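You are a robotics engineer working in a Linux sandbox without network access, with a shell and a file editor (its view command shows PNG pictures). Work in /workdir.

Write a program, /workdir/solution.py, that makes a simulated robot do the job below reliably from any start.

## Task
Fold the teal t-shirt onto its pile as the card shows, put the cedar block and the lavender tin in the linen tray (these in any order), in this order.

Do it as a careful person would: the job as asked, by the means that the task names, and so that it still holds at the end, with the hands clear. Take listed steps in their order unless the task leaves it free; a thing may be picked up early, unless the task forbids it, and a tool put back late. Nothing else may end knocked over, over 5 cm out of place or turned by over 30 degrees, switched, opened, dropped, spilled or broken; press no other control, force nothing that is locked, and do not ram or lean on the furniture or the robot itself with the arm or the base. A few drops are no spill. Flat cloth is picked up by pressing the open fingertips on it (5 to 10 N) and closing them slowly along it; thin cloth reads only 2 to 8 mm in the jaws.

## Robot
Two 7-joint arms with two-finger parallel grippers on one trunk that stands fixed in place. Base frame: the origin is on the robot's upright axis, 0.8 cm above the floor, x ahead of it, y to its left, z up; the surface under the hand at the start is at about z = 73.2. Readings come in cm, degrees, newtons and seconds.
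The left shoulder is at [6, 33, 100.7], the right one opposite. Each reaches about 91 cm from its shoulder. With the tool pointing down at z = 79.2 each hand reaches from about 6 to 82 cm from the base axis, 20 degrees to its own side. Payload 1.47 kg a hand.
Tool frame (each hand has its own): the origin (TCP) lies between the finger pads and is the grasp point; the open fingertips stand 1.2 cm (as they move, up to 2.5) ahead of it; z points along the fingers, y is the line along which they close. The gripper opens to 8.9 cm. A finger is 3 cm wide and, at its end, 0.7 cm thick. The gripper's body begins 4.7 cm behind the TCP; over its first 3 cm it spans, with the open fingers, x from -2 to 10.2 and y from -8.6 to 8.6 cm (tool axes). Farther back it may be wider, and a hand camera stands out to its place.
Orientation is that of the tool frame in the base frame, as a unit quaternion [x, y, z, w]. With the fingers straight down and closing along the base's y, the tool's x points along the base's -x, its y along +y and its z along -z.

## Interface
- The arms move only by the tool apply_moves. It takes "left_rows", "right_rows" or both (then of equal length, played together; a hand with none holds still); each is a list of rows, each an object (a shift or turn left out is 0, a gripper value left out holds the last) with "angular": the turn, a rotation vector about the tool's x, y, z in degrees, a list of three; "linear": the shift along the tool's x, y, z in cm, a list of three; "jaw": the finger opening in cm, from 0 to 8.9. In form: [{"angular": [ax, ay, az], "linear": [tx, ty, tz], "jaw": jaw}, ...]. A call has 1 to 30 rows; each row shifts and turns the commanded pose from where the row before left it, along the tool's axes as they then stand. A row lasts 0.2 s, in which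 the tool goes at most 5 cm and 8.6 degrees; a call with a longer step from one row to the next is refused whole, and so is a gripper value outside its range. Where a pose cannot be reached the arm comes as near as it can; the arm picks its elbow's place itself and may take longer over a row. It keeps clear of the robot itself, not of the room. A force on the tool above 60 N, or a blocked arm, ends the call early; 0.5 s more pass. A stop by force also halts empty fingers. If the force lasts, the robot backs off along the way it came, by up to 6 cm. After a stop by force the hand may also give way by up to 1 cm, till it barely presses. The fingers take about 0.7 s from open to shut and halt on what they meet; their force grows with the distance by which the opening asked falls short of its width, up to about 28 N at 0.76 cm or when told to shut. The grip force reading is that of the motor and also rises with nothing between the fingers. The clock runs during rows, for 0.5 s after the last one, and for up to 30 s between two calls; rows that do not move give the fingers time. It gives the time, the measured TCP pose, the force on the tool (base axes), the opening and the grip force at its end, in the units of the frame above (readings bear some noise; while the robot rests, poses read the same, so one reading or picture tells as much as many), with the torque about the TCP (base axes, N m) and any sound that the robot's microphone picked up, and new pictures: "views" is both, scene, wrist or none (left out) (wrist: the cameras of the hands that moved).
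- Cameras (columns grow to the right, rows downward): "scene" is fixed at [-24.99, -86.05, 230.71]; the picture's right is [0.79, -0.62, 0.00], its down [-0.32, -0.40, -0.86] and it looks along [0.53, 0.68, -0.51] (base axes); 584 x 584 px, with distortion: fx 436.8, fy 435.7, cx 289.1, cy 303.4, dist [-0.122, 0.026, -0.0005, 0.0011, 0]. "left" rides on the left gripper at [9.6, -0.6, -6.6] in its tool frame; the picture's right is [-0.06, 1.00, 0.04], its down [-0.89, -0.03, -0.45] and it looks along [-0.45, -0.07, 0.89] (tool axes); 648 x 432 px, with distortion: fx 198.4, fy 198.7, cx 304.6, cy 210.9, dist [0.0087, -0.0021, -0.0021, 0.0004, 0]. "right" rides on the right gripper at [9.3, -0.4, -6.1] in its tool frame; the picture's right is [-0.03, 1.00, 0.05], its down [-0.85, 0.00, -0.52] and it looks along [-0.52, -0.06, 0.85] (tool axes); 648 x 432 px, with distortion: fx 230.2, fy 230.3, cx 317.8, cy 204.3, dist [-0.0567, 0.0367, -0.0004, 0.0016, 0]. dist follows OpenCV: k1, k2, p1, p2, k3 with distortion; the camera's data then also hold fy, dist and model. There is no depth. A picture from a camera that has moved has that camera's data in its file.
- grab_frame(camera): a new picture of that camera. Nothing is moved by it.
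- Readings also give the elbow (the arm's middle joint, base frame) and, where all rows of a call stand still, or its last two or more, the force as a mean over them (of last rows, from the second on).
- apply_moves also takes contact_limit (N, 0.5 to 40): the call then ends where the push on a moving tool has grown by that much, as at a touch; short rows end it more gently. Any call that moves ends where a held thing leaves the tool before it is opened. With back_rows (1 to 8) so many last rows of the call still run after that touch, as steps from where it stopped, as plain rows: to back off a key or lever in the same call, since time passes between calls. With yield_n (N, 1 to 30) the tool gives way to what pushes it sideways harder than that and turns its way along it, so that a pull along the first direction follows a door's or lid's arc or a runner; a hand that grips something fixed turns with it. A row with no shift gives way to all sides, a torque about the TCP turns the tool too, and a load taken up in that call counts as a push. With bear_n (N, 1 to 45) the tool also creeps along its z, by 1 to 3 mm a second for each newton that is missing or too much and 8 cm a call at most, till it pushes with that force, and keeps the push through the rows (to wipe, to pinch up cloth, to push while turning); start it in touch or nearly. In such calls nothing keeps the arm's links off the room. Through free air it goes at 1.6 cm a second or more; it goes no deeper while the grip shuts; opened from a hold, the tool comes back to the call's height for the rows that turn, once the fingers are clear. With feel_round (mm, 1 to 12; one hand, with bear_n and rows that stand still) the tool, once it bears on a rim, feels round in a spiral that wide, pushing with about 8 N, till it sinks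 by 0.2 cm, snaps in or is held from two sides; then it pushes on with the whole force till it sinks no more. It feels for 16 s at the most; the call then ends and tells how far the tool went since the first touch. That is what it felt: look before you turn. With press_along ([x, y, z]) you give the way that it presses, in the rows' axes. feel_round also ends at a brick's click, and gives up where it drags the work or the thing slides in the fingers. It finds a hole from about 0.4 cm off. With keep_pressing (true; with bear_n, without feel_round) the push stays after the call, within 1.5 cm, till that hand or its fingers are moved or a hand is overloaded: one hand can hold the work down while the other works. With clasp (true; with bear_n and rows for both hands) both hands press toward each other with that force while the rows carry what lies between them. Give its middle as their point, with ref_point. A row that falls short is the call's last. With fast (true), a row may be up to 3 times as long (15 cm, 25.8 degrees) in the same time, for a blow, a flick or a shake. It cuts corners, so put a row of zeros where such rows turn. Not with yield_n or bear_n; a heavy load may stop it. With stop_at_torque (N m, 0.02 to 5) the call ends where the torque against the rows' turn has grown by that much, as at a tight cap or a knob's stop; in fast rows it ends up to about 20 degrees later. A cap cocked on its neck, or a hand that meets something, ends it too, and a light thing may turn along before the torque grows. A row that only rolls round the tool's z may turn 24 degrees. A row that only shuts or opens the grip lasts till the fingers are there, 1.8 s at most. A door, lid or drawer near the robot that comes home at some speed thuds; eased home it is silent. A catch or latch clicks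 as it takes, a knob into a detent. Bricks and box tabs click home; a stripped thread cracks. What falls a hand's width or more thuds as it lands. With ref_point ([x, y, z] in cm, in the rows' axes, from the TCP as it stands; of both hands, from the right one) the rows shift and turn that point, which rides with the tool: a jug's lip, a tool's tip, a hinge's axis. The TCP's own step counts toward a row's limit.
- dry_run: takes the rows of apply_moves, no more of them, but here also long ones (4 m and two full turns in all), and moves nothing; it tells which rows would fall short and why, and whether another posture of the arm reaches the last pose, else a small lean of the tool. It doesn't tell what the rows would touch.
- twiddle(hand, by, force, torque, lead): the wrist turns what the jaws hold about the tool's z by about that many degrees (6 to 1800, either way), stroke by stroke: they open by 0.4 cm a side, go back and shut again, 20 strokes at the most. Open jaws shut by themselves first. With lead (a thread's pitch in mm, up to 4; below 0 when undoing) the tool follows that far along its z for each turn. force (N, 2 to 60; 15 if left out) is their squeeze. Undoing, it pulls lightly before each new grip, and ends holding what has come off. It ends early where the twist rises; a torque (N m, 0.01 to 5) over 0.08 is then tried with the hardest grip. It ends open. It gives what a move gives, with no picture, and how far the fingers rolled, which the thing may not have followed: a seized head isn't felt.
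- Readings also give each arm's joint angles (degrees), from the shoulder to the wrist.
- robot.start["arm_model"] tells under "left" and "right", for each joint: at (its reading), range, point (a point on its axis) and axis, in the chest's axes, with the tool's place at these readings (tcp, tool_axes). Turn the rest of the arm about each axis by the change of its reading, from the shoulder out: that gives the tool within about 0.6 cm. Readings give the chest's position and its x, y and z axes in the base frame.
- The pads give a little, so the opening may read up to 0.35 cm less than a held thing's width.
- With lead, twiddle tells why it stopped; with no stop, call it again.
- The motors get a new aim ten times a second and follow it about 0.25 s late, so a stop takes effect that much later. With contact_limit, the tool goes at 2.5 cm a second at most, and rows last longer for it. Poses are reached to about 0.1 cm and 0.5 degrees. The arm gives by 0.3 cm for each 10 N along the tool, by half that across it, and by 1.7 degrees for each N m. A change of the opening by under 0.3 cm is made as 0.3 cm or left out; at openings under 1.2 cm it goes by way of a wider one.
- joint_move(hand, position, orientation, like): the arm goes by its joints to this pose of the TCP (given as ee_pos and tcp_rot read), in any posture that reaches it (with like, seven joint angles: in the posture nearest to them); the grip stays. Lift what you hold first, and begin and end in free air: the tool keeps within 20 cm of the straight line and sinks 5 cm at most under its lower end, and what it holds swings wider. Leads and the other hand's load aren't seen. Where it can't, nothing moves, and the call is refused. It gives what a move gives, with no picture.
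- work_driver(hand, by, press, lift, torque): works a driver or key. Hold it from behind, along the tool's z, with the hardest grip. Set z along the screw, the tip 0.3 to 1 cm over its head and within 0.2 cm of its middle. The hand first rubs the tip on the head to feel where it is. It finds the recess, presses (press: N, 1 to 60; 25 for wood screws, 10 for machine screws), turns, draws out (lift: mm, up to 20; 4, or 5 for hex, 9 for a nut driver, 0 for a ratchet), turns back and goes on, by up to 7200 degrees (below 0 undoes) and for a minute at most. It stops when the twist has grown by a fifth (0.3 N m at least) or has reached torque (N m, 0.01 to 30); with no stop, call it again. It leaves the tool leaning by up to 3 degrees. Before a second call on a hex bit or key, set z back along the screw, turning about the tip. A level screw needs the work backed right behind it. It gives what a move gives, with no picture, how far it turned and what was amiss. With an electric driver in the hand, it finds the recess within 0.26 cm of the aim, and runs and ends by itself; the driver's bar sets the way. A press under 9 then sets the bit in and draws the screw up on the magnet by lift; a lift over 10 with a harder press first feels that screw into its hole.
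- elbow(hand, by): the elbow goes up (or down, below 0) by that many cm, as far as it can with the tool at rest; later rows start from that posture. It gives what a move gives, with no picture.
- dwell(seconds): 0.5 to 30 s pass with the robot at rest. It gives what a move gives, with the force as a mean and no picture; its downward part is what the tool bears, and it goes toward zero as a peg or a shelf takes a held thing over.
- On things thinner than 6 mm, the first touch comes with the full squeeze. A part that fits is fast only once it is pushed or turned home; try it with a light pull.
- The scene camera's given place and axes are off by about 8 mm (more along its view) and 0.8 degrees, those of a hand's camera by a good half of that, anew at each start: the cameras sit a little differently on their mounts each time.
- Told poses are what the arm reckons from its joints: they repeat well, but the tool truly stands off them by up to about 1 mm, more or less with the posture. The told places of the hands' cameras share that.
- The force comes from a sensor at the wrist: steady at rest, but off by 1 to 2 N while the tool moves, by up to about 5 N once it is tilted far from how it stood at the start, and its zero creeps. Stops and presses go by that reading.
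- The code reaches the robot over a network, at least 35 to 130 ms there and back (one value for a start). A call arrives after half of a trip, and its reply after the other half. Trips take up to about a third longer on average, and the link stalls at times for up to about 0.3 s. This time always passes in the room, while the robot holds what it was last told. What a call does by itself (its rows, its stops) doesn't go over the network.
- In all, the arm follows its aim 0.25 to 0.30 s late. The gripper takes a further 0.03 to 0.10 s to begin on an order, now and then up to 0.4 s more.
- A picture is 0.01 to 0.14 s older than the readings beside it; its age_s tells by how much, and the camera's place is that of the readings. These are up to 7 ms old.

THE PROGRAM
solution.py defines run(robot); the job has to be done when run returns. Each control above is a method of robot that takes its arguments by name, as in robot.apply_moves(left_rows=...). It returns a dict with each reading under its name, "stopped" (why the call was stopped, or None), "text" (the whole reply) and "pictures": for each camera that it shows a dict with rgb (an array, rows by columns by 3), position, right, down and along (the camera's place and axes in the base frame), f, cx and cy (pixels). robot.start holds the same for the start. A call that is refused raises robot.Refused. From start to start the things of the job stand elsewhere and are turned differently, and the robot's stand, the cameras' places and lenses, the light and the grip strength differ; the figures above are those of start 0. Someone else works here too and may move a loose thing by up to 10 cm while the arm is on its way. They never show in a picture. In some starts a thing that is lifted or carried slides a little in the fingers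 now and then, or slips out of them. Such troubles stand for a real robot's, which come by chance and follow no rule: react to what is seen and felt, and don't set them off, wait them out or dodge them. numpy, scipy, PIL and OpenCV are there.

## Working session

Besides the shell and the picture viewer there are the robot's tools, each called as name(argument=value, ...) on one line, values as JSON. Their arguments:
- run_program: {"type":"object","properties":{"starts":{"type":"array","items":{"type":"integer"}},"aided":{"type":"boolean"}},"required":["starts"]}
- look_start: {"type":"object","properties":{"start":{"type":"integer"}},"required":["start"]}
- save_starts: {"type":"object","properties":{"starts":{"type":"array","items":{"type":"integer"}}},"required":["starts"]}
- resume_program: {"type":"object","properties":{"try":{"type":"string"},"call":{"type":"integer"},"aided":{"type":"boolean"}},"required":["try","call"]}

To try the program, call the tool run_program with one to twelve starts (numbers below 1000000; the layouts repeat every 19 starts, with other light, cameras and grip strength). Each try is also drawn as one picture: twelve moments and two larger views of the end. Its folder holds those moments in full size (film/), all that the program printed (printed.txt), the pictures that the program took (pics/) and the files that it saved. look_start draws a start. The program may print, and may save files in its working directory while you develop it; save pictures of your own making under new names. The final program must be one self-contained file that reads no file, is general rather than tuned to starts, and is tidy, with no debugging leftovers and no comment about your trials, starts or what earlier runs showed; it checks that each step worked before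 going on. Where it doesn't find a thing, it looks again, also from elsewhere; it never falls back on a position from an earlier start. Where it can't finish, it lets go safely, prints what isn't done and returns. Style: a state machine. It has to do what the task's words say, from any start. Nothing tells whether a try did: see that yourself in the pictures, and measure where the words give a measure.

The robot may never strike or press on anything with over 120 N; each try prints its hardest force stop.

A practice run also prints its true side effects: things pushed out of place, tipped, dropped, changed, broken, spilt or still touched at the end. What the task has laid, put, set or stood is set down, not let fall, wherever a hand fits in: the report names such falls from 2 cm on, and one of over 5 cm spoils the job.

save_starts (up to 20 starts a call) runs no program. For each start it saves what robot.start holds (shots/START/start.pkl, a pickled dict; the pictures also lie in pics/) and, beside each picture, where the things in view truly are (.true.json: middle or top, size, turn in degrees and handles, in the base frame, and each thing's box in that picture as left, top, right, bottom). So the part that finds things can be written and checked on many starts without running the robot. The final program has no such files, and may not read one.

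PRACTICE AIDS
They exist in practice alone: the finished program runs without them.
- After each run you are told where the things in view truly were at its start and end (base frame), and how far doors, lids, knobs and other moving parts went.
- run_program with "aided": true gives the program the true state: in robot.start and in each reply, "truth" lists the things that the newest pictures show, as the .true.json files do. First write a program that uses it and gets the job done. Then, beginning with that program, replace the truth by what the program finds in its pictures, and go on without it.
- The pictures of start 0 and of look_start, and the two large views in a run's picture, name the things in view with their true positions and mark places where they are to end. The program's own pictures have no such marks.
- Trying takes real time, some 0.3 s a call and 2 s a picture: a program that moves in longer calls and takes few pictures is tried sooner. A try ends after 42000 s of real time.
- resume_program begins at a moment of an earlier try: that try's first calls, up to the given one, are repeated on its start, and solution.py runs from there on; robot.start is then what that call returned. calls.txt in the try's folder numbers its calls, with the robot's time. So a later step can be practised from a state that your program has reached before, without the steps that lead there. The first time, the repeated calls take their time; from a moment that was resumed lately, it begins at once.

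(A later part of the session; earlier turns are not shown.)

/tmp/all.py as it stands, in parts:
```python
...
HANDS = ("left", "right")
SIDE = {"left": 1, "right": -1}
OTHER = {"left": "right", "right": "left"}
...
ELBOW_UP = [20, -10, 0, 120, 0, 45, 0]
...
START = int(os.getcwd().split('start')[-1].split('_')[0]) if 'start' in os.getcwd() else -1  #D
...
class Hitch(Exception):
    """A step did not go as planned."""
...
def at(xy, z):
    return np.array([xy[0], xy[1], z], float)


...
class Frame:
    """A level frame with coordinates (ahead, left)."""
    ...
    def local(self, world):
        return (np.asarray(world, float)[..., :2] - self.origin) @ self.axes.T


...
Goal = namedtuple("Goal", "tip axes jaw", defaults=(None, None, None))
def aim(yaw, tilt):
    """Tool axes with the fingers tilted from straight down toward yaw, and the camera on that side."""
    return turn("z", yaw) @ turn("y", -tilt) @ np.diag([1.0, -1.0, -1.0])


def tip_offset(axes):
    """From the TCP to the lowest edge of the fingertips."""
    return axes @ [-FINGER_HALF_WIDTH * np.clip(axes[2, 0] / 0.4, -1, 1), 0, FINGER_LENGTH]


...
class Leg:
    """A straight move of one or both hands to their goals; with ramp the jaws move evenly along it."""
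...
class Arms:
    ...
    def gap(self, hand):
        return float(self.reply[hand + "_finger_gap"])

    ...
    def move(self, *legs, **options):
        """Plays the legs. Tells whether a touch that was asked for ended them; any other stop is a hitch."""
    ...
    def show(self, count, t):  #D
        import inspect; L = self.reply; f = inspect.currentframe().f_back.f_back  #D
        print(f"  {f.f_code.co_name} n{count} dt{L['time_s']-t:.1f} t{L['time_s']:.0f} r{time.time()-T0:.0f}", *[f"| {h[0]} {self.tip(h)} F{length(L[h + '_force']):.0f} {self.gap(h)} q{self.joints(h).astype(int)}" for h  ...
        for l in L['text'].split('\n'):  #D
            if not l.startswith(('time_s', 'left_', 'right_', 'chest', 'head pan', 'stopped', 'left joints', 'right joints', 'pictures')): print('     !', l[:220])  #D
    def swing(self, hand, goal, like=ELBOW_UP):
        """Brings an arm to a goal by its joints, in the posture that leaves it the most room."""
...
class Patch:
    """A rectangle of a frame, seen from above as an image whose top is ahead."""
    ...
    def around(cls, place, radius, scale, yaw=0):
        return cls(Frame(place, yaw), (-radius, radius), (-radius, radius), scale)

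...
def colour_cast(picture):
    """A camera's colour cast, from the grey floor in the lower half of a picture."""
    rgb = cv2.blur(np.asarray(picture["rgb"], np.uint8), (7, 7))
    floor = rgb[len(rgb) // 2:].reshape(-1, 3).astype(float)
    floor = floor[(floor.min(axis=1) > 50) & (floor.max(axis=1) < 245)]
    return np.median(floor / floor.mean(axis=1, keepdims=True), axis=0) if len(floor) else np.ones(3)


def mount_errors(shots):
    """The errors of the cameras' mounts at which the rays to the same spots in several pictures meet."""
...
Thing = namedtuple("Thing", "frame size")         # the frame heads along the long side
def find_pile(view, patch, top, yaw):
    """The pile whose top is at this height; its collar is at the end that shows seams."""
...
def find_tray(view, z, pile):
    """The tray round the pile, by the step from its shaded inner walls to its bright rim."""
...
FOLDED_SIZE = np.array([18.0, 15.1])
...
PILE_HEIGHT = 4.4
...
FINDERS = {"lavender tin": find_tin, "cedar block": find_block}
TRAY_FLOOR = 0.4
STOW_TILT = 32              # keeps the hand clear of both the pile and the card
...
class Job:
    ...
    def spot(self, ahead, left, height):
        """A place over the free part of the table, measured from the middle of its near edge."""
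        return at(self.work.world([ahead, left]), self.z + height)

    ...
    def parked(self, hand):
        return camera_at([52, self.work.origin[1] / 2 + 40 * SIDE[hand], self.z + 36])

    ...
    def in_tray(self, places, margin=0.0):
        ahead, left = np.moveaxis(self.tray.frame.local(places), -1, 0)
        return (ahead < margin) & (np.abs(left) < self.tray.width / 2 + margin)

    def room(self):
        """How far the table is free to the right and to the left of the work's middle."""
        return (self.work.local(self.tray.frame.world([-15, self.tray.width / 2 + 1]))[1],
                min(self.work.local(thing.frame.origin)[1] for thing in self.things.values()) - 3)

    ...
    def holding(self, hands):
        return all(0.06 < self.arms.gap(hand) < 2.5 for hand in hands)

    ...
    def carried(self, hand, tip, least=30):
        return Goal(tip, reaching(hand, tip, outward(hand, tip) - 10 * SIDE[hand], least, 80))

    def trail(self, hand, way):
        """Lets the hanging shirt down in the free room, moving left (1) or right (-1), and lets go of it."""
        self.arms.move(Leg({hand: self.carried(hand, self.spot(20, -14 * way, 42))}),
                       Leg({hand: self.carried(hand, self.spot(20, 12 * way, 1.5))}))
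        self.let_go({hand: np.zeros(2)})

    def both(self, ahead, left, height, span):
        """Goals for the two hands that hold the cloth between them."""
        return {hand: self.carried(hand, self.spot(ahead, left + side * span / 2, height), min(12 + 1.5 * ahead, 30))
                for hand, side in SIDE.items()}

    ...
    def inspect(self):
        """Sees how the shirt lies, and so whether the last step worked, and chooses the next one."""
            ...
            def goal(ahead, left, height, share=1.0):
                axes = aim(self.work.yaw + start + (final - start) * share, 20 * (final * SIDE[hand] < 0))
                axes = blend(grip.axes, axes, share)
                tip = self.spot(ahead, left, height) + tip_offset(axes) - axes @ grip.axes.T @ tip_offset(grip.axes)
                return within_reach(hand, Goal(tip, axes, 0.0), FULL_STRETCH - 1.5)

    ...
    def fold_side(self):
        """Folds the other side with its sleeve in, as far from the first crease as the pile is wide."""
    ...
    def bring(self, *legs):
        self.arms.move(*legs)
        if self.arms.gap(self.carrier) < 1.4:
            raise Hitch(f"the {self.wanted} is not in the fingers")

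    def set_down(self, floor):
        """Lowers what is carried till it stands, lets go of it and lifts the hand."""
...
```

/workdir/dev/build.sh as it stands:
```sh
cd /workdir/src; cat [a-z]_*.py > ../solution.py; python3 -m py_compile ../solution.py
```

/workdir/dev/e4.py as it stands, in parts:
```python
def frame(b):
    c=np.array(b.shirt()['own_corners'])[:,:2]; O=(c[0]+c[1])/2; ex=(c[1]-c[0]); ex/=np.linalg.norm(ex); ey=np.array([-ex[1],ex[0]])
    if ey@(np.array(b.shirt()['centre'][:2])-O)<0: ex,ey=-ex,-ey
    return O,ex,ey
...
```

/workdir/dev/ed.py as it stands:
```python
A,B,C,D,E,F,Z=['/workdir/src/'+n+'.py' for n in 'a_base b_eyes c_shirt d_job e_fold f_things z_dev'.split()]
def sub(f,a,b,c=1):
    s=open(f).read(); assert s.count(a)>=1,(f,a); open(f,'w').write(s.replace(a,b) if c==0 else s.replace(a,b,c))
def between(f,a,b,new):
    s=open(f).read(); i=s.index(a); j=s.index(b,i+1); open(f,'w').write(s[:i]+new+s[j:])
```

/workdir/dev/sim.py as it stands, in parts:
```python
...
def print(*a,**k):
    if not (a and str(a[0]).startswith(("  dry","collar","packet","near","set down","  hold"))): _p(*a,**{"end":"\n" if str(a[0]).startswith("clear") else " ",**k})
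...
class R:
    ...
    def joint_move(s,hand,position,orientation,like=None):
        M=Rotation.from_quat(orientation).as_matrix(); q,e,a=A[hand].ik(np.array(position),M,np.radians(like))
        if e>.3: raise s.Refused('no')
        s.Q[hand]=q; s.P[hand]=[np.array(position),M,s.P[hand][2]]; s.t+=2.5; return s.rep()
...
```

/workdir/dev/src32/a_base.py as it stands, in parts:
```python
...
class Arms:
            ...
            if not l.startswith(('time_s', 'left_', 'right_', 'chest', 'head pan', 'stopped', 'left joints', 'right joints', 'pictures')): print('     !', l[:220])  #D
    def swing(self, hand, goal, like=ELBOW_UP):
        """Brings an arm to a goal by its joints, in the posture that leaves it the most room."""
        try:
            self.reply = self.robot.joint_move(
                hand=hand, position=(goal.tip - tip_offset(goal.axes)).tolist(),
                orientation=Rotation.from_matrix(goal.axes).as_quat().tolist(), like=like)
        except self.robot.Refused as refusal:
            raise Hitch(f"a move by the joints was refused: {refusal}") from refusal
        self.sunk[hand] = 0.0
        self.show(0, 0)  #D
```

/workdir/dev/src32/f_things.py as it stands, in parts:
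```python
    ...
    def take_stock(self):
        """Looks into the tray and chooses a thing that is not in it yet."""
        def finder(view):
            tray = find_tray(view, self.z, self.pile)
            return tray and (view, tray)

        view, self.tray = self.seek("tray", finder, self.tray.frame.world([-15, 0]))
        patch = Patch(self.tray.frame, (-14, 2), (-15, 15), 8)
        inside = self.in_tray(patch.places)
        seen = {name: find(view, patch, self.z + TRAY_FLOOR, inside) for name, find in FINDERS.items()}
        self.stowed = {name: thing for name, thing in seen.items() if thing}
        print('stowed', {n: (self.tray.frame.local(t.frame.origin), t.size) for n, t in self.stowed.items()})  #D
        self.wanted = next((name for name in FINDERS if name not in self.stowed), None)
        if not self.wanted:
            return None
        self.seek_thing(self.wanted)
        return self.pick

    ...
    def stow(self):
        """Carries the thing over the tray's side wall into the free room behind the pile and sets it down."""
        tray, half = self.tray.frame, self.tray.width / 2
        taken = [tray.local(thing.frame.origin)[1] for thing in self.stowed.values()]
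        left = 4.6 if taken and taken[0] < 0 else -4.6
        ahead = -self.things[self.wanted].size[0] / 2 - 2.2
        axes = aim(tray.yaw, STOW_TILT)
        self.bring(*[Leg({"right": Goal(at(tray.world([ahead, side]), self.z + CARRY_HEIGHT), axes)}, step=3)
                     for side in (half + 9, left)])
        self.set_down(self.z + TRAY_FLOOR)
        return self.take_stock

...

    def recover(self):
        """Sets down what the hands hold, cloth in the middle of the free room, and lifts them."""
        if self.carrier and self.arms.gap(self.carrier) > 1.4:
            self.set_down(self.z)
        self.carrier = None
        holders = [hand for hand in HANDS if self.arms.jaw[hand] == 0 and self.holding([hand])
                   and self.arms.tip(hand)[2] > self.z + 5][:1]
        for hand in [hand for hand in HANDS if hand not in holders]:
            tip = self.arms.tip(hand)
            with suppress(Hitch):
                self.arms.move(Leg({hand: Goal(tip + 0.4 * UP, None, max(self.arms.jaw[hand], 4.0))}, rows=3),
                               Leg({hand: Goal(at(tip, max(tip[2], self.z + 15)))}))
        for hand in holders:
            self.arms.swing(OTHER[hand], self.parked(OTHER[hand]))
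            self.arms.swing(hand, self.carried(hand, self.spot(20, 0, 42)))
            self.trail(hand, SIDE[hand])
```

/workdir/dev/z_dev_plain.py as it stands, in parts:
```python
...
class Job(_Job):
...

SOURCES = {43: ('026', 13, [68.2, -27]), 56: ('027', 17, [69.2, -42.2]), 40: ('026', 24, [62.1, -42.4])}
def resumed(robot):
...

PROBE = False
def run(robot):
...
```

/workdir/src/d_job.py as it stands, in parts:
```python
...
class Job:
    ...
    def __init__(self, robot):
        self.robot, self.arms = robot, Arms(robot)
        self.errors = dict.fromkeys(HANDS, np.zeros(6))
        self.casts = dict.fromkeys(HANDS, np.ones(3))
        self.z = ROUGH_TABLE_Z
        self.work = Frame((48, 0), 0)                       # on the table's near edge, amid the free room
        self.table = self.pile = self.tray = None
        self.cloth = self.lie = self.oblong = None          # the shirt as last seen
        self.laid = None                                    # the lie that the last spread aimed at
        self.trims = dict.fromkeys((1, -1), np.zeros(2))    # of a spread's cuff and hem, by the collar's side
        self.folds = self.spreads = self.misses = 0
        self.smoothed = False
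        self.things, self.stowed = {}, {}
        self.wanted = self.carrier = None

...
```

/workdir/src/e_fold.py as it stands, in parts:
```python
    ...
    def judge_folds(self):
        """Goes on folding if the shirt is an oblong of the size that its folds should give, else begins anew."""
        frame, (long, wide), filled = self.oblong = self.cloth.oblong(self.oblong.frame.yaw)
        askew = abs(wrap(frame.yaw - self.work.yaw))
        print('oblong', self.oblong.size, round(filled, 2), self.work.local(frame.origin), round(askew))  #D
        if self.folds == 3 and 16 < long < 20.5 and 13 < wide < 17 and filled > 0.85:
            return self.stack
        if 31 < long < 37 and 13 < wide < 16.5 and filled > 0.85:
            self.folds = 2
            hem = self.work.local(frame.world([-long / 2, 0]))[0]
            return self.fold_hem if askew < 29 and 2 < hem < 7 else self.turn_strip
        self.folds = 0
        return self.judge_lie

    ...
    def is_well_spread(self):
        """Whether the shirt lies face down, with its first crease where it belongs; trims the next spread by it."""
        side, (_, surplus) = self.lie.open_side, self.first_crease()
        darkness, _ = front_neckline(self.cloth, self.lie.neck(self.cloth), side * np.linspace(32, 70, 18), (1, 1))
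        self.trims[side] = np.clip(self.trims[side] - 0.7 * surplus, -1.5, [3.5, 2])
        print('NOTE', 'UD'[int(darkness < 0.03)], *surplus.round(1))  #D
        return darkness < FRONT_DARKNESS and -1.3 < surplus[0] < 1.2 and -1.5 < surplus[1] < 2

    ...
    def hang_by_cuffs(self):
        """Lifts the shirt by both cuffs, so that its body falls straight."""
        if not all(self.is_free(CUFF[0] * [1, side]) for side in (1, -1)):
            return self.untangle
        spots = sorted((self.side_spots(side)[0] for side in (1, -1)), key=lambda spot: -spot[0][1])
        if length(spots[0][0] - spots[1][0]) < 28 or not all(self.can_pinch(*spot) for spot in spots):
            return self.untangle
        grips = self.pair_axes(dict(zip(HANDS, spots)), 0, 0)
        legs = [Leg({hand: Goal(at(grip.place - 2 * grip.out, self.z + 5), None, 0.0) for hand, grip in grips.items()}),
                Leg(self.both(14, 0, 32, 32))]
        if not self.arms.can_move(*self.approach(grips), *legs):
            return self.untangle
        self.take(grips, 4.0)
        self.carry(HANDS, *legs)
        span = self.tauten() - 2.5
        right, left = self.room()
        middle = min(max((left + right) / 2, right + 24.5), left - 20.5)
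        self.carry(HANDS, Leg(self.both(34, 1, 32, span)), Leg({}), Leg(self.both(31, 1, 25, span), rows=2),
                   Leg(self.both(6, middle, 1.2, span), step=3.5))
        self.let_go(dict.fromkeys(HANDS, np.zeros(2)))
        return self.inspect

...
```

View /workdir/view/a.png

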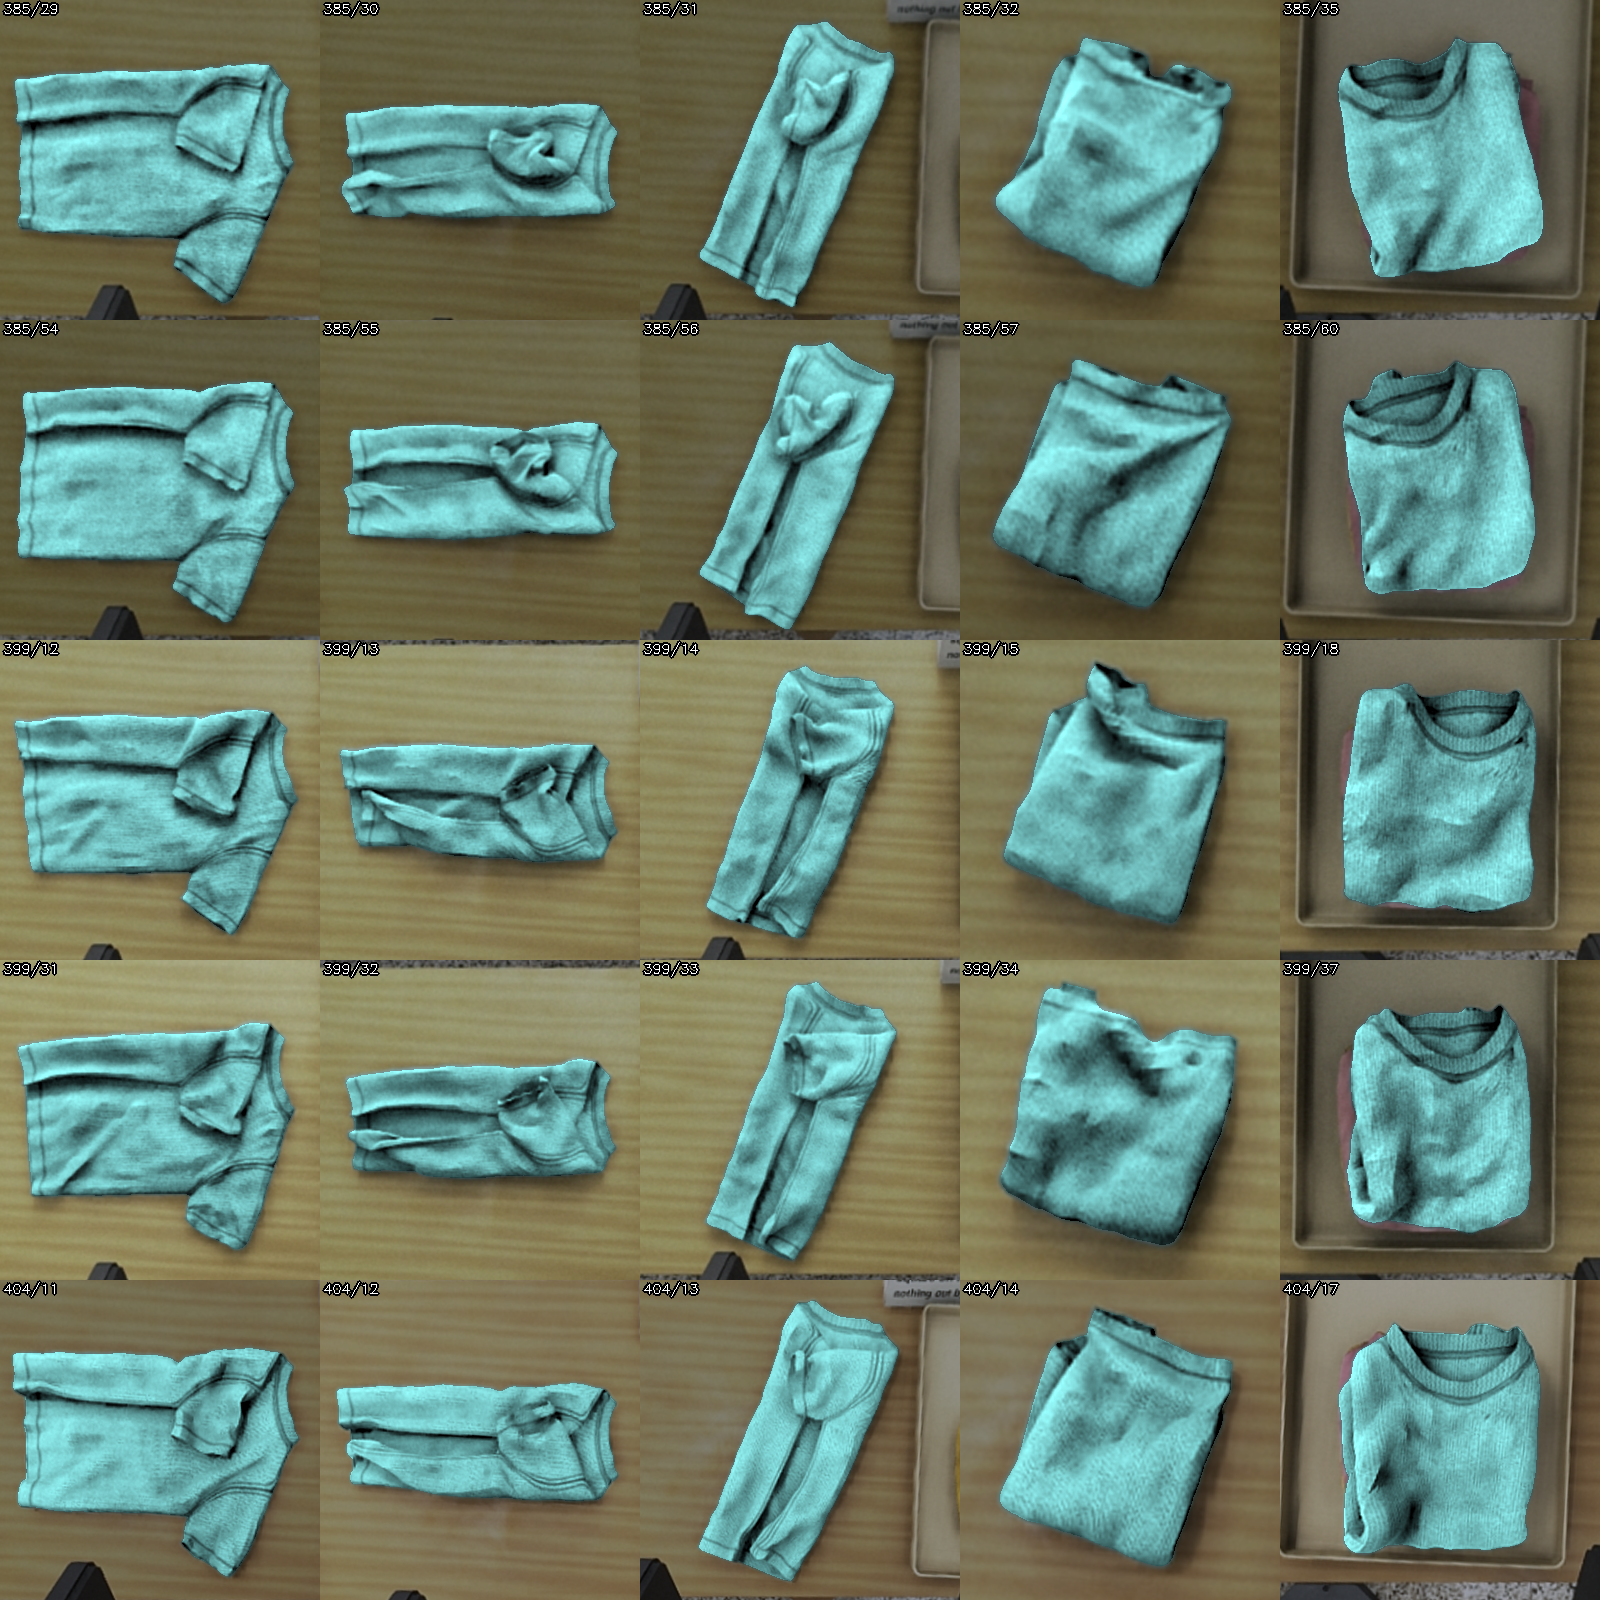

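```bash
cd /workdir/dev; cat > t4.py <<'EOF'
import re,glob,numpy as np
for d in sorted(glob.glob('/workdir/runs/03[014]_*')):
    t=open(d+'/printed.txt').read(); o=[]
    for m in re.finditer(r'STATE fold_side.*\n((?:(?!STATE).*\n)*)',t):
        Q=[[np.array(q.split(),int) for q in re.findall(r'q\[([^\]]*)\]',l)] for l in m[1].split('\n') if l.startswith(('  squeeze','  carry'))]
        if len(Q)>1: o.append([int((b-a)[[0,2,4,6]].sum()) for a,b in zip(Q[0],Q[-1])])
    print(d[-12:].replace('_start','/'),*o,end='; ')
EOF
python3 t4.py
```

```text
/030/43; 031/311 [-19, -3]; 031/312 [-3, -16]; 031/313 [-16, -2]; 031/314 [-10, -5]; 031/315 [-5, -11]; 031/316 [-15, -3] [-3, -21] [-2, -22]; 031/317 [-15, -1]; 031/318 [-20, -2]; 031/319 [0, -11]; 031/320 [-4, -14]; 031/321 [-6, -13]; 031/322 [-4, -14]; 034/380 [-3, -18] [-4, -18]; 034/381 [-4, -13] [-3, -13] [-2, -12]; 034/383 [2, -24]; 034/385 [-3, -14] [-1, -24] [-3, -25] [-1, -26]; 034/386 [0, -24]; 034/387 [-4, -20]; 034/388 [-3, -14]; 034/390 [1, -22] [-19, -1] [-15, -6]; 034/399 [1, -17] [-3, -16]; 034/402 [-1, -25] [2, -24]; 034/404 [0, -24]; 034/405 [-1, -18] [2, -28] [-3, -20]; 
```

```bash
cd /workdir/dev; cp -r ../src src33; cat > e33.py <<'EOF'
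from ed import *
s=open(A).read(); a=s.index('    def swing(')
open(A,'w').write(s[:a]+'''    def swing(self, hand, goal):
        """Brings an arm to a goal by its joints, in the posture that leaves it the most room.
        If they find no way there, the hand first goes straight toward the goal as far as it can."""
        for nearer in None, Goal(goal.tip), Goal(goal.tip, goal.axes):
            if nearer:
                with suppress(Hitch):
                    self.move(Leg({hand: nearer}))
            with suppress(self.robot.Refused):
                self.reply = self.robot.joint_move(
                    hand=hand, position=(goal.tip - tip_offset(goal.axes)).tolist(),
                    orientation=Rotation.from_matrix(goal.axes).as_quat().tolist(), like=ELBOW_UP)
                self.sunk[hand] = 0.0
                self.show(0, 0)  #D
                return
        raise Hitch("a move by the joints was refused")


''')
s=open(F).read(); a=s.index('    def recover(')
open(F,'w').write(s[:a]+'''    def withdraw(self, hand):
        """Opens a hand and lifts it: straight up or, failing that, toward its place of rest."""
        tip = self.arms.tip(hand)
        with suppress(Hitch):
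            self.arms.move(Leg({hand: Goal(None, None, max(self.arms.jaw[hand], 4.0))}))
        for place in at(tip, max(tip[2], self.z + 15)), self.parked(hand).tip:
            with suppress(Hitch):
                self.arms.move(Leg({hand: Goal(place)}))
                return

    def recover(self):
        """Sets down what the hands hold, cloth in the middle of the free room, and lifts them."""
        if self.carrier and self.arms.gap(self.carrier) > 1.4:
            self.set_down(self.z)
        self.carrier = None
        holders = [hand for hand in HANDS if self.arms.jaw[hand] == 0 and self.holding([hand])
                   and self.arms.tip(hand)[2] > self.z + 5]
        if holders:
            hand = max(holders, key=lambda holder: self.arms.tip(holder)[2])
            self.withdraw(OTHER[hand])
            with suppress(Hitch):
                self.arms.swing(OTHER[hand], self.parked(OTHER[hand]))
                self.arms.swing(hand, self.carried(hand, self.spot(20, 0, 42)))
                self.trail(hand, SIDE[hand])
        for hand in HANDS:
            self.withdraw(hand)


''')
# only what has been carried there counts as stowed, and not on the pile
sub(F,"""        inside = self.in_tray(patch.places)
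        seen = {name: find(view, patch, self.z + TRAY_FLOOR, inside) for name, find in FINDERS.items()}
""","""        inside = self.in_tray(patch.places) & (self.pile.frame.local(patch.places)[..., 0] > FOLDED_SIZE[0] / 2 + 1)
        seen = {name: FINDERS[name](view, patch, self.z + TRAY_FLOOR, inside) for name in self.brought}
""")
sub(F,"""        axes = aim(tray.yaw, STOW_TILT)
        self.bring(""","""        axes = aim(tray.yaw, STOW_TILT)
        self.brought.add(self.wanted)
        self.bring(""")
sub(D,"self.things, self.stowed = {}, {}","self.things, self.stowed, self.brought = {}, {}, set()")
sub(E,"""        middle = min(max((left + right) / 2, right + 24.5), left - 20.5)
""","""        narrower = min(span, max(left - right - 10, 33))
        middle = min(max((left + right) / 2, right + 8 + narrower / 2), left - 2 - narrower / 2)
""")
sub(E,"Leg(self.both(6, middle, 1.2, span), step=3.5))","Leg(self.both(6.5, middle, 1.2, narrower), step=3.5))")
sub(E,"self.trims[side] - 0.7 * surplus, -1.5, [3.5, 2])","self.trims[side] - surplus * [0.35, 0.5], -1.5, [2.5, 2])")
sub(E,"13 < wide < 17 and filled > 0.85","13 < wide < 17 and filled > 0.83")
sub(E,"13 < wide < 16.5 and filled > 0.85","13 < wide < 16.5 and filled > 0.83")
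s=open('z_dev_plain.py').read(); a=s.index('SOURCES ='); b=s.index('PROBE = False')
open(Z,'w').write(s[:a]+'''SOURCE = '034'
def rebuilt(robot):
    import __main__, glob
    for k, v in list(globals().items()):
        if isinstance(v, type): setattr(__main__, k, v)
    d = f'/workdir/runs/{SOURCE}_start{START}/'; load = lambda f: pickle.load(open(f, 'rb'))
    j = Job(robot); shots = load(d + 'k001_survey.pkl')[0]
    j.errors = mount_errors(shots); j.casts = {hand: colour_cast(picture) for hand, picture in shots[-2:]}
    _, j.work, j.z, _ = load(sorted(glob.glob(d + 'k*_cloth.pkl'))[0]); j.table = Patch(j.work, (-5, 48), (-70, 70), 5)
    V = [np.array(x.split(), float) for x in re.findall(r'\\[([^\\]]*)\\]', [l for l in open(d + 'printed.txt') if l.startswith('z ')][0])]
    view = load(d + 'k003_down.pkl')[0][0]
    j.pile = find_pile(view, Patch.around(V[1], 22, 8), j.z + PILE_HEIGHT, j.work.yaw); j.tray = find_tray(view, j.z, j.pile)
    j.things = {n: Thing(Frame(v, 0), np.array([5., 5])) for n, v in zip(FINDERS, V[3:])}
    for h in HANDS: j.arms.jaw[h] = 0.0 if j.arms.gap(h) < 1.5 else j.arms.gap(h)
    return j

def resumed(robot):
    j = rebuilt(robot)
    exec(open('/workdir/dev/res.py').read(), globals() | {'j': j, 'robot': robot, 'G': globals()})

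'''+s[b:])
EOF
python3 e33.py; sh build.sh; cat > res.py <<'EOF'
j.recover(); print('NEXT', j.inspect().__name__)
EOF
awk '$2>355 && $2<366 || $2>390 && $2<396' ../runs/034_start404/calls.txt; grep -n "STATE fold_side" ../runs/034_start385/printed.txt; awk '$2>258 && $2<345' ../runs/034_start385/calls.txt | tail -22 | tr '\n' ';'
```

```text
154 355.6 s apply_moves
155 360.4 s apply_moves
156 362.7 s apply_moves
157 365.9 s joint_move
179 390.6 s apply_moves
180 392.1 s apply_moves
181 392.9 s joint_move
182 394.6 s apply_moves
183 395.4 s joint_move
200:STATE fold_side t 322.4
361:STATE fold_side t 591.4
578:STATE fold_side t 939.2
690:STATE fold_side t 1117.4
133 297.0 s dry_run;134 300.1 s apply_moves;135 302.3 s apply_moves;136 307.6 s apply_moves;137 314.4 s apply_moves;138 316.4 s apply_moves;139 318.6 s apply_moves;140 319.8 s apply_moves;141 322.4 s apply_moves;142 322.6 s grab_frame;143 322.7 s grab_frame;144 322.9 s dry_run;145 326.4 s apply_moves;146 328.7 s apply_moves;147 331.9 s apply_moves;148 333.9 s apply_moves;149 335.2 s apply_moves;150 337.9 s apply_moves;151 338.0 s grab_frame;152 338.1 s grab_frame;153 338.2 s dry_run;154 342.3 s apply_moves;
```

resume_program(try="034_start404", call=155, aided=true)

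```text
start 404: the program ran to its end; ended at 391 s after 15 calls; force stops 0; side effects: none; picture: runs/035_start404/film.png
truly, at the start (base frame, cm): teal baby t-shirt middle [77.7, 35.9, 77.5], its own corners (two of the hem, then the upper outer ends) [[73.3, 31.7, 74.3], [76.5, 33.6, 74.3], [86.4, 31.7, 74.7], [73.4, 44.6, 74.2]], the middle of its top edge [85.5, 41.1, 74.8], 24% lying open; cedar block middle [55.1, 47.4, 75.1], turned -71.0 degrees; linen tray top [73.3, -26.0, 74.5], turned -87.0 degrees; lavender tin middle [56.2, 34.6, 75.3], turned 36.0 degrees
truly, at the end (base frame, cm): teal baby t-shirt middle [70.5, 14.3, 75.7], its own corners (two of the hem, then the upper outer ends) [[66.5, 18.8, 75.3], [63.4, 25.3, 75.4], [70.3, 32.1, 75.1], [71.3, -1.0, 76.9]], the middle of its top edge [64.4, 12.3, 76.5], 38% lying open; cedar block middle [55.1, 47.4, 75.1], turned -71.0 degrees; linen tray top [73.3, -26.0, 74.5], turned -87.0 degrees; lavender tin middle [56.2, 34.6, 75.3], turned 36.0 degrees; folded baby t-shirt middle [68.4, -26.8, 77.5], turned -86.0 degrees; folded baby t-shirt middle [68.9, -26.1, 75.5], turned -88.0 degrees; linen tray middle [73.3, -26.0, 75.2], turned -87.0 degrees
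truly, parts that move: brown carton back wall turns from 90 (shut) to 0 (open) degrees: 178 at the start, 178 to 178 on the way, 178 at the end; brown carton back top flap turns from 90 (shut) to 0 (open) degrees: 0 at the start, 0 to 0 on the way, 0 at the end; brown carton back bottom flap turns from 90 (shut) to 0 (open) degrees: 0 at the start, 0 to 0 on the way, 0 at the end; brown carton right wall turns from 90 (shut) to 0 (open) degrees: 2 at the start, 2 to 2 on the way, 2 at the end; brown carton front bottom flap turns from 90 (shut) to 0 (open) degrees: 0 at the start, 0 to 0 on the way, 0 at the end; brown carton left bottom flap turns from 90 (shut) to 0 (open) degrees: 0 at the start, 0 to 0 on the way, 0 at the end
```

```bash
cd /workdir/dev; cut -c1-200 ../runs/035_start404/printed.txt | sed 's/  */ /g' | head -30; cat > res.py <<'EOF'
j.withdraw('right'); j.arms.swing('right', j.parked('right'))
for _ in range(9):
    with suppress(Hitch):
        if j.arms.tip('left')[2] < j.z + 14: j.arms.move(Leg({'left': Goal(at(j.arms.tip('left')[:2] + [0, 4], j.z + 15))}))
print('NOW'); j.recover(); print('NEXT', j.inspect().__name__)
EOF
```

```text
VAR {}
 withdraw n1 dt2.5 t363 r1943 | l [68. 24.8 79.8] F1 4.0 q[-170 -77 122 28 -103 -80 98] | r [74.8 2.2 85.1] F1 0.24 q[29 45 -3 77 0 28 92] 
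 withdraw n2 dt0.9 t364 r1948 | l [67.9 24.8 81. ] F1 4.0 q[-168 -77 116 29 -98 -82 98] | r [74.8 2.2 85.1] F1 0.24 q[29 45 -3 77 0 28 92] 
 ! left hand out of reach, approached as far as the arm can: row 1 (row 1: the arm is stretched; short by 3.5 cm and 0.0 degrees)
 withdraw n7 dt2.7 t366 r1963 | l [46.7 44.7 97. ] F1 4.0 q[-155 -39 99 99 -122 -89 48] | r [74.8 2.2 85.1] F1 0.24 q[29 45 -3 77 0 28 92] 
 recover n0 dt370.4 t370 r1985 | l [46.8 44.6 97.1] F1 4.0 q[ -7 -28 -11 148 6 32 -23] | r [74.8 2.2 85.1] F1 0.24 q[29 45 -3 77 0 28 92] 
 recover n0 dt373.3 t373 r2004 | l [46.7 44.6 97.1] F1 4.0 q[ -7 -28 -11 148 6 32 -23] | r [ 70.4 11.2 116.2] F1 0.24 q[ 23 29 13 64 4 37 -14] 
 trail n16 dt3.9 t377 r2030 | l [46.7 44.6 97.1] F1 4.0 q[ -7 -28 -11 148 6 32 -23] | r [72. -0.7 75.9] F1 0.24 q[ 20 49 6 87 6 13 -18] 
 let_go n7 dt7.2 t384 r2077 | l [46.8 44.6 97.1] F1 4.0 q[ -7 -28 -11 148 6 32 -23] | r [71.8 -0.8 81.8] F1 3.04 q[ 20 42 5 88 5 19 -16] 
 withdraw n1 dt0.8 t385 r2078 | l [46.7 44.6 97.1] F1 4.0 q[ -7 -28 -11 148 6 32 -23] | r [71.8 -0.8 81.8] F1 3.04 q[ 20 42 5 88 5 19 -16] 
 withdraw n1 dt0.9 t386 r2079 | l [46.7 44.6 97.1] F1 4.0 q[ -7 -28 -11 148 6 32 -23] | r [71.8 -0.8 81.8] F1 3.04 q[ 20 42 5 88 5 19 -16] 
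 withdraw n1 dt1.0 t387 r2080 | l [46.7 44.6 97.1] F1 4.0 q[ -7 -28 -11 148 6 32 -23] | r [71.8 -0.8 81.8] F1 4.03 q[ 20 42 5 88 5 19 -16] 
 withdraw n2 dt1.2 t388 r2080 | l [46.7 44.6 97.1] F1 4.0 q[ -7 -28 -11 148 6 32 -23] | r [71.8 -0.7 89.2] F1 4.03 q[ 22 35 3 86 7 28 -16] 
 look n7 dt2.2 t390 r2082 | l [ 57.1 24. 103.5] F1 8.83 q[-14 -18 25 133 -7 26 23] | r [ 59.8 -4. 103.5] F1 8.88 q[ 48 2 -16 112 -27 33 45] 
 keep 1 cloth
 TRUE top 6.4
NEXT untangle
 
```

resume_program(try="034_start404", call=155, aided=true)

```text
start 404: the program ran to its end; ended at 392 s after 29 calls; force stops 0; side effects: none; picture: runs/036_start404/film.png
truly, at the start (base frame, cm): teal baby t-shirt middle [77.7, 35.9, 77.5], its own corners (two of the hem, then the upper outer ends) [[73.3, 31.7, 74.3], [76.5, 33.6, 74.3], [86.4, 31.7, 74.7], [73.4, 44.6, 74.2]], the middle of its top edge [85.5, 41.1, 74.8], 24% lying open; cedar block middle [55.1, 47.4, 75.1], turned -71.0 degrees; linen tray top [73.3, -26.0, 74.5], turned -87.0 degrees; lavender tin middle [56.2, 34.6, 75.3], turned 36.0 degrees
truly, at the end (base frame, cm): teal baby t-shirt middle [59.5, 20.4, 74.2], its own corners (two of the hem, then the upper outer ends) [[68.1, 37.9, 74.7], [53.2, 34.7, 74.4], [48.5, 12.2, 63.8], [78.1, 17.8, 75.0]], the middle of its top edge [60.1, 6.2, 74.3], 67% lying open; cedar block middle [55.1, 47.4, 75.1], turned -71.0 degrees; linen tray top [73.3, -26.0, 74.5], turned -87.0 degrees; lavender tin middle [56.2, 34.6, 75.3], turned 36.0 degrees; folded baby t-shirt middle [68.4, -26.8, 77.5], turned -86.0 degrees; folded baby t-shirt middle [68.9, -26.1, 75.5], turned -88.0 degrees; linen tray middle [73.3, -26.0, 75.2], turned -87.0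 degrees
truly, parts that move: brown carton left bottom flap turns from 90 (shut) to 0 (open) degrees: 0 at the start, 0 to 0 on the way, 0 at the end
```

```bash
cd /workdir/dev; grep -B3 -A22 NOW ../runs/036_start404/printed.txt | cut -c1-200 | sed 's/  */ /g'
```

```text
 ! left hand out of reach, approached as far as the arm can: row 1 (row 1: joint 1, 6 at its end (1 is at the shoulder); short by 3.3 cm and 0.0 degrees)
 <module> n1 dt1.0 t375 r118 | l [66.8 33.4 88.4] F0 0.19 q[-174 -74 98 32 -83 -94 90] | r [ 46.8 -35.3 97.1] F1 3.97 q[ 21 -35 -24 151 -22 33 13] 
 ! left hand out of reach, approached as far as the arm can: row 1 (row 1: joint 1, 6 at its end (1 is at the shoulder); short by 2.2 cm and 1.0 degrees)
NOW
 withdraw n1 dt0.9 t376 r124 | l [66.8 33.4 88.4] F1 0.19 q[-174 -74 99 32 -83 -94 90] | r [ 46.8 -35.3 97.1] F1 3.97 q[ 21 -35 -24 151 -22 33 13] 
 withdraw n1 dt0.8 t377 r130 | l [66.8 33.4 88.4] F1 0.19 q[-174 -74 99 32 -83 -94 90] | r [ 46.8 -35.3 97.1] F1 3.97 q[ 21 -35 -24 151 -22 33 13] 
 recover n0 dt377.5 t378 r136 | l [66.8 33.4 88.4] F1 0.19 q[-174 -74 99 32 -83 -94 90] | r [ 46.8 -35.3 97.1] F1 3.97 q[ 21 -35 -24 151 -22 33 13] 
 swing n8 dt0.9 t378 r143 | l [66.8 32. 90.1] F0 0.19 q[-175 -73 99 28 -84 -94 94] | r [ 46.8 -35.3 97.1] F1 3.97 q[ 21 -35 -24 151 -22 33 13] 
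 ! left hand out of reach, approached as far as the arm can: row 1 (row 1: joint 1, 6 at its end (1 is at the shoulder); short by 2.3 cm and 0.0 degrees)
 swing n8 dt1.0 t379 r149 | l [67. 30.1 92.4] F0 0.19 q[-175 -71 99 23 -83 -94 102] | r [ 46.8 -35.3 97.1] F1 3.97 q[ 21 -35 -24 151 -22 33 13] 
 ! left hand out of reach, approached as far as the arm can: row 1 (row 1: joint 1, 6 at its end (1 is at the shoulder); short by 1.1 cm and 1.0 degrees)
 withdraw n1 dt1.3 t381 r155 | l [67. 30.1 92.5] F0 4.0 q[-175 -71 99 23 -83 -94 102] | r [ 46.8 -35.3 97.1] F1 3.97 q[ 21 -35 -24 151 -22 33 13] 
 withdraw n1 dt0.9 t382 r157 | l [67. 30.1 92.5] F0 4.0 q[-173 -71 99 28 -84 -94 100] | r [ 46.8 -35.3 97.1] F1 3.97 q[ 21 -35 -24 151 -22 33 13] 
 withdraw n1 dt0.8 t382 r157 | l [67. 30.1 92.5] F1 4.0 q[-173 -71 99 28 -84 -94 100] | r [ 46.8 -35.3 97.1] F1 3.97 q[ 21 -35 -24 151 -22 33 13] 
 withdraw n1 dt0.8 t383 r158 | l [67. 30.1 92.5] F1 4.0 q[-173 -71 99 28 -84 -94 100] | r [ 46.8 -35.3 97.1] F1 3.97 q[ 21 -35 -24 151 -22 33 13] 
 unwind n0 dt388.7 t389 r161 | l [46.7 44.7 97.1] F1 4.0 q[ -7 -28 -11 148 5 31 -22] | r [ 46.8 -35.3 97.1] F1 3.97 q[ 21 -35 -24 151 -22 33 13] 
 look n9 dt2.6 t391 r163 | l [ 57.1 24. 103.7] F1 8.83 q[-13 -18 24 133 -7 27 23] | r [ 59.6 -3.8 103.4] F1 8.88 q[ 28 2 3 112 -29 34 46] 
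 keep 1 cloth
 TRUE top 3.7
NEXT judge_lie
 
```

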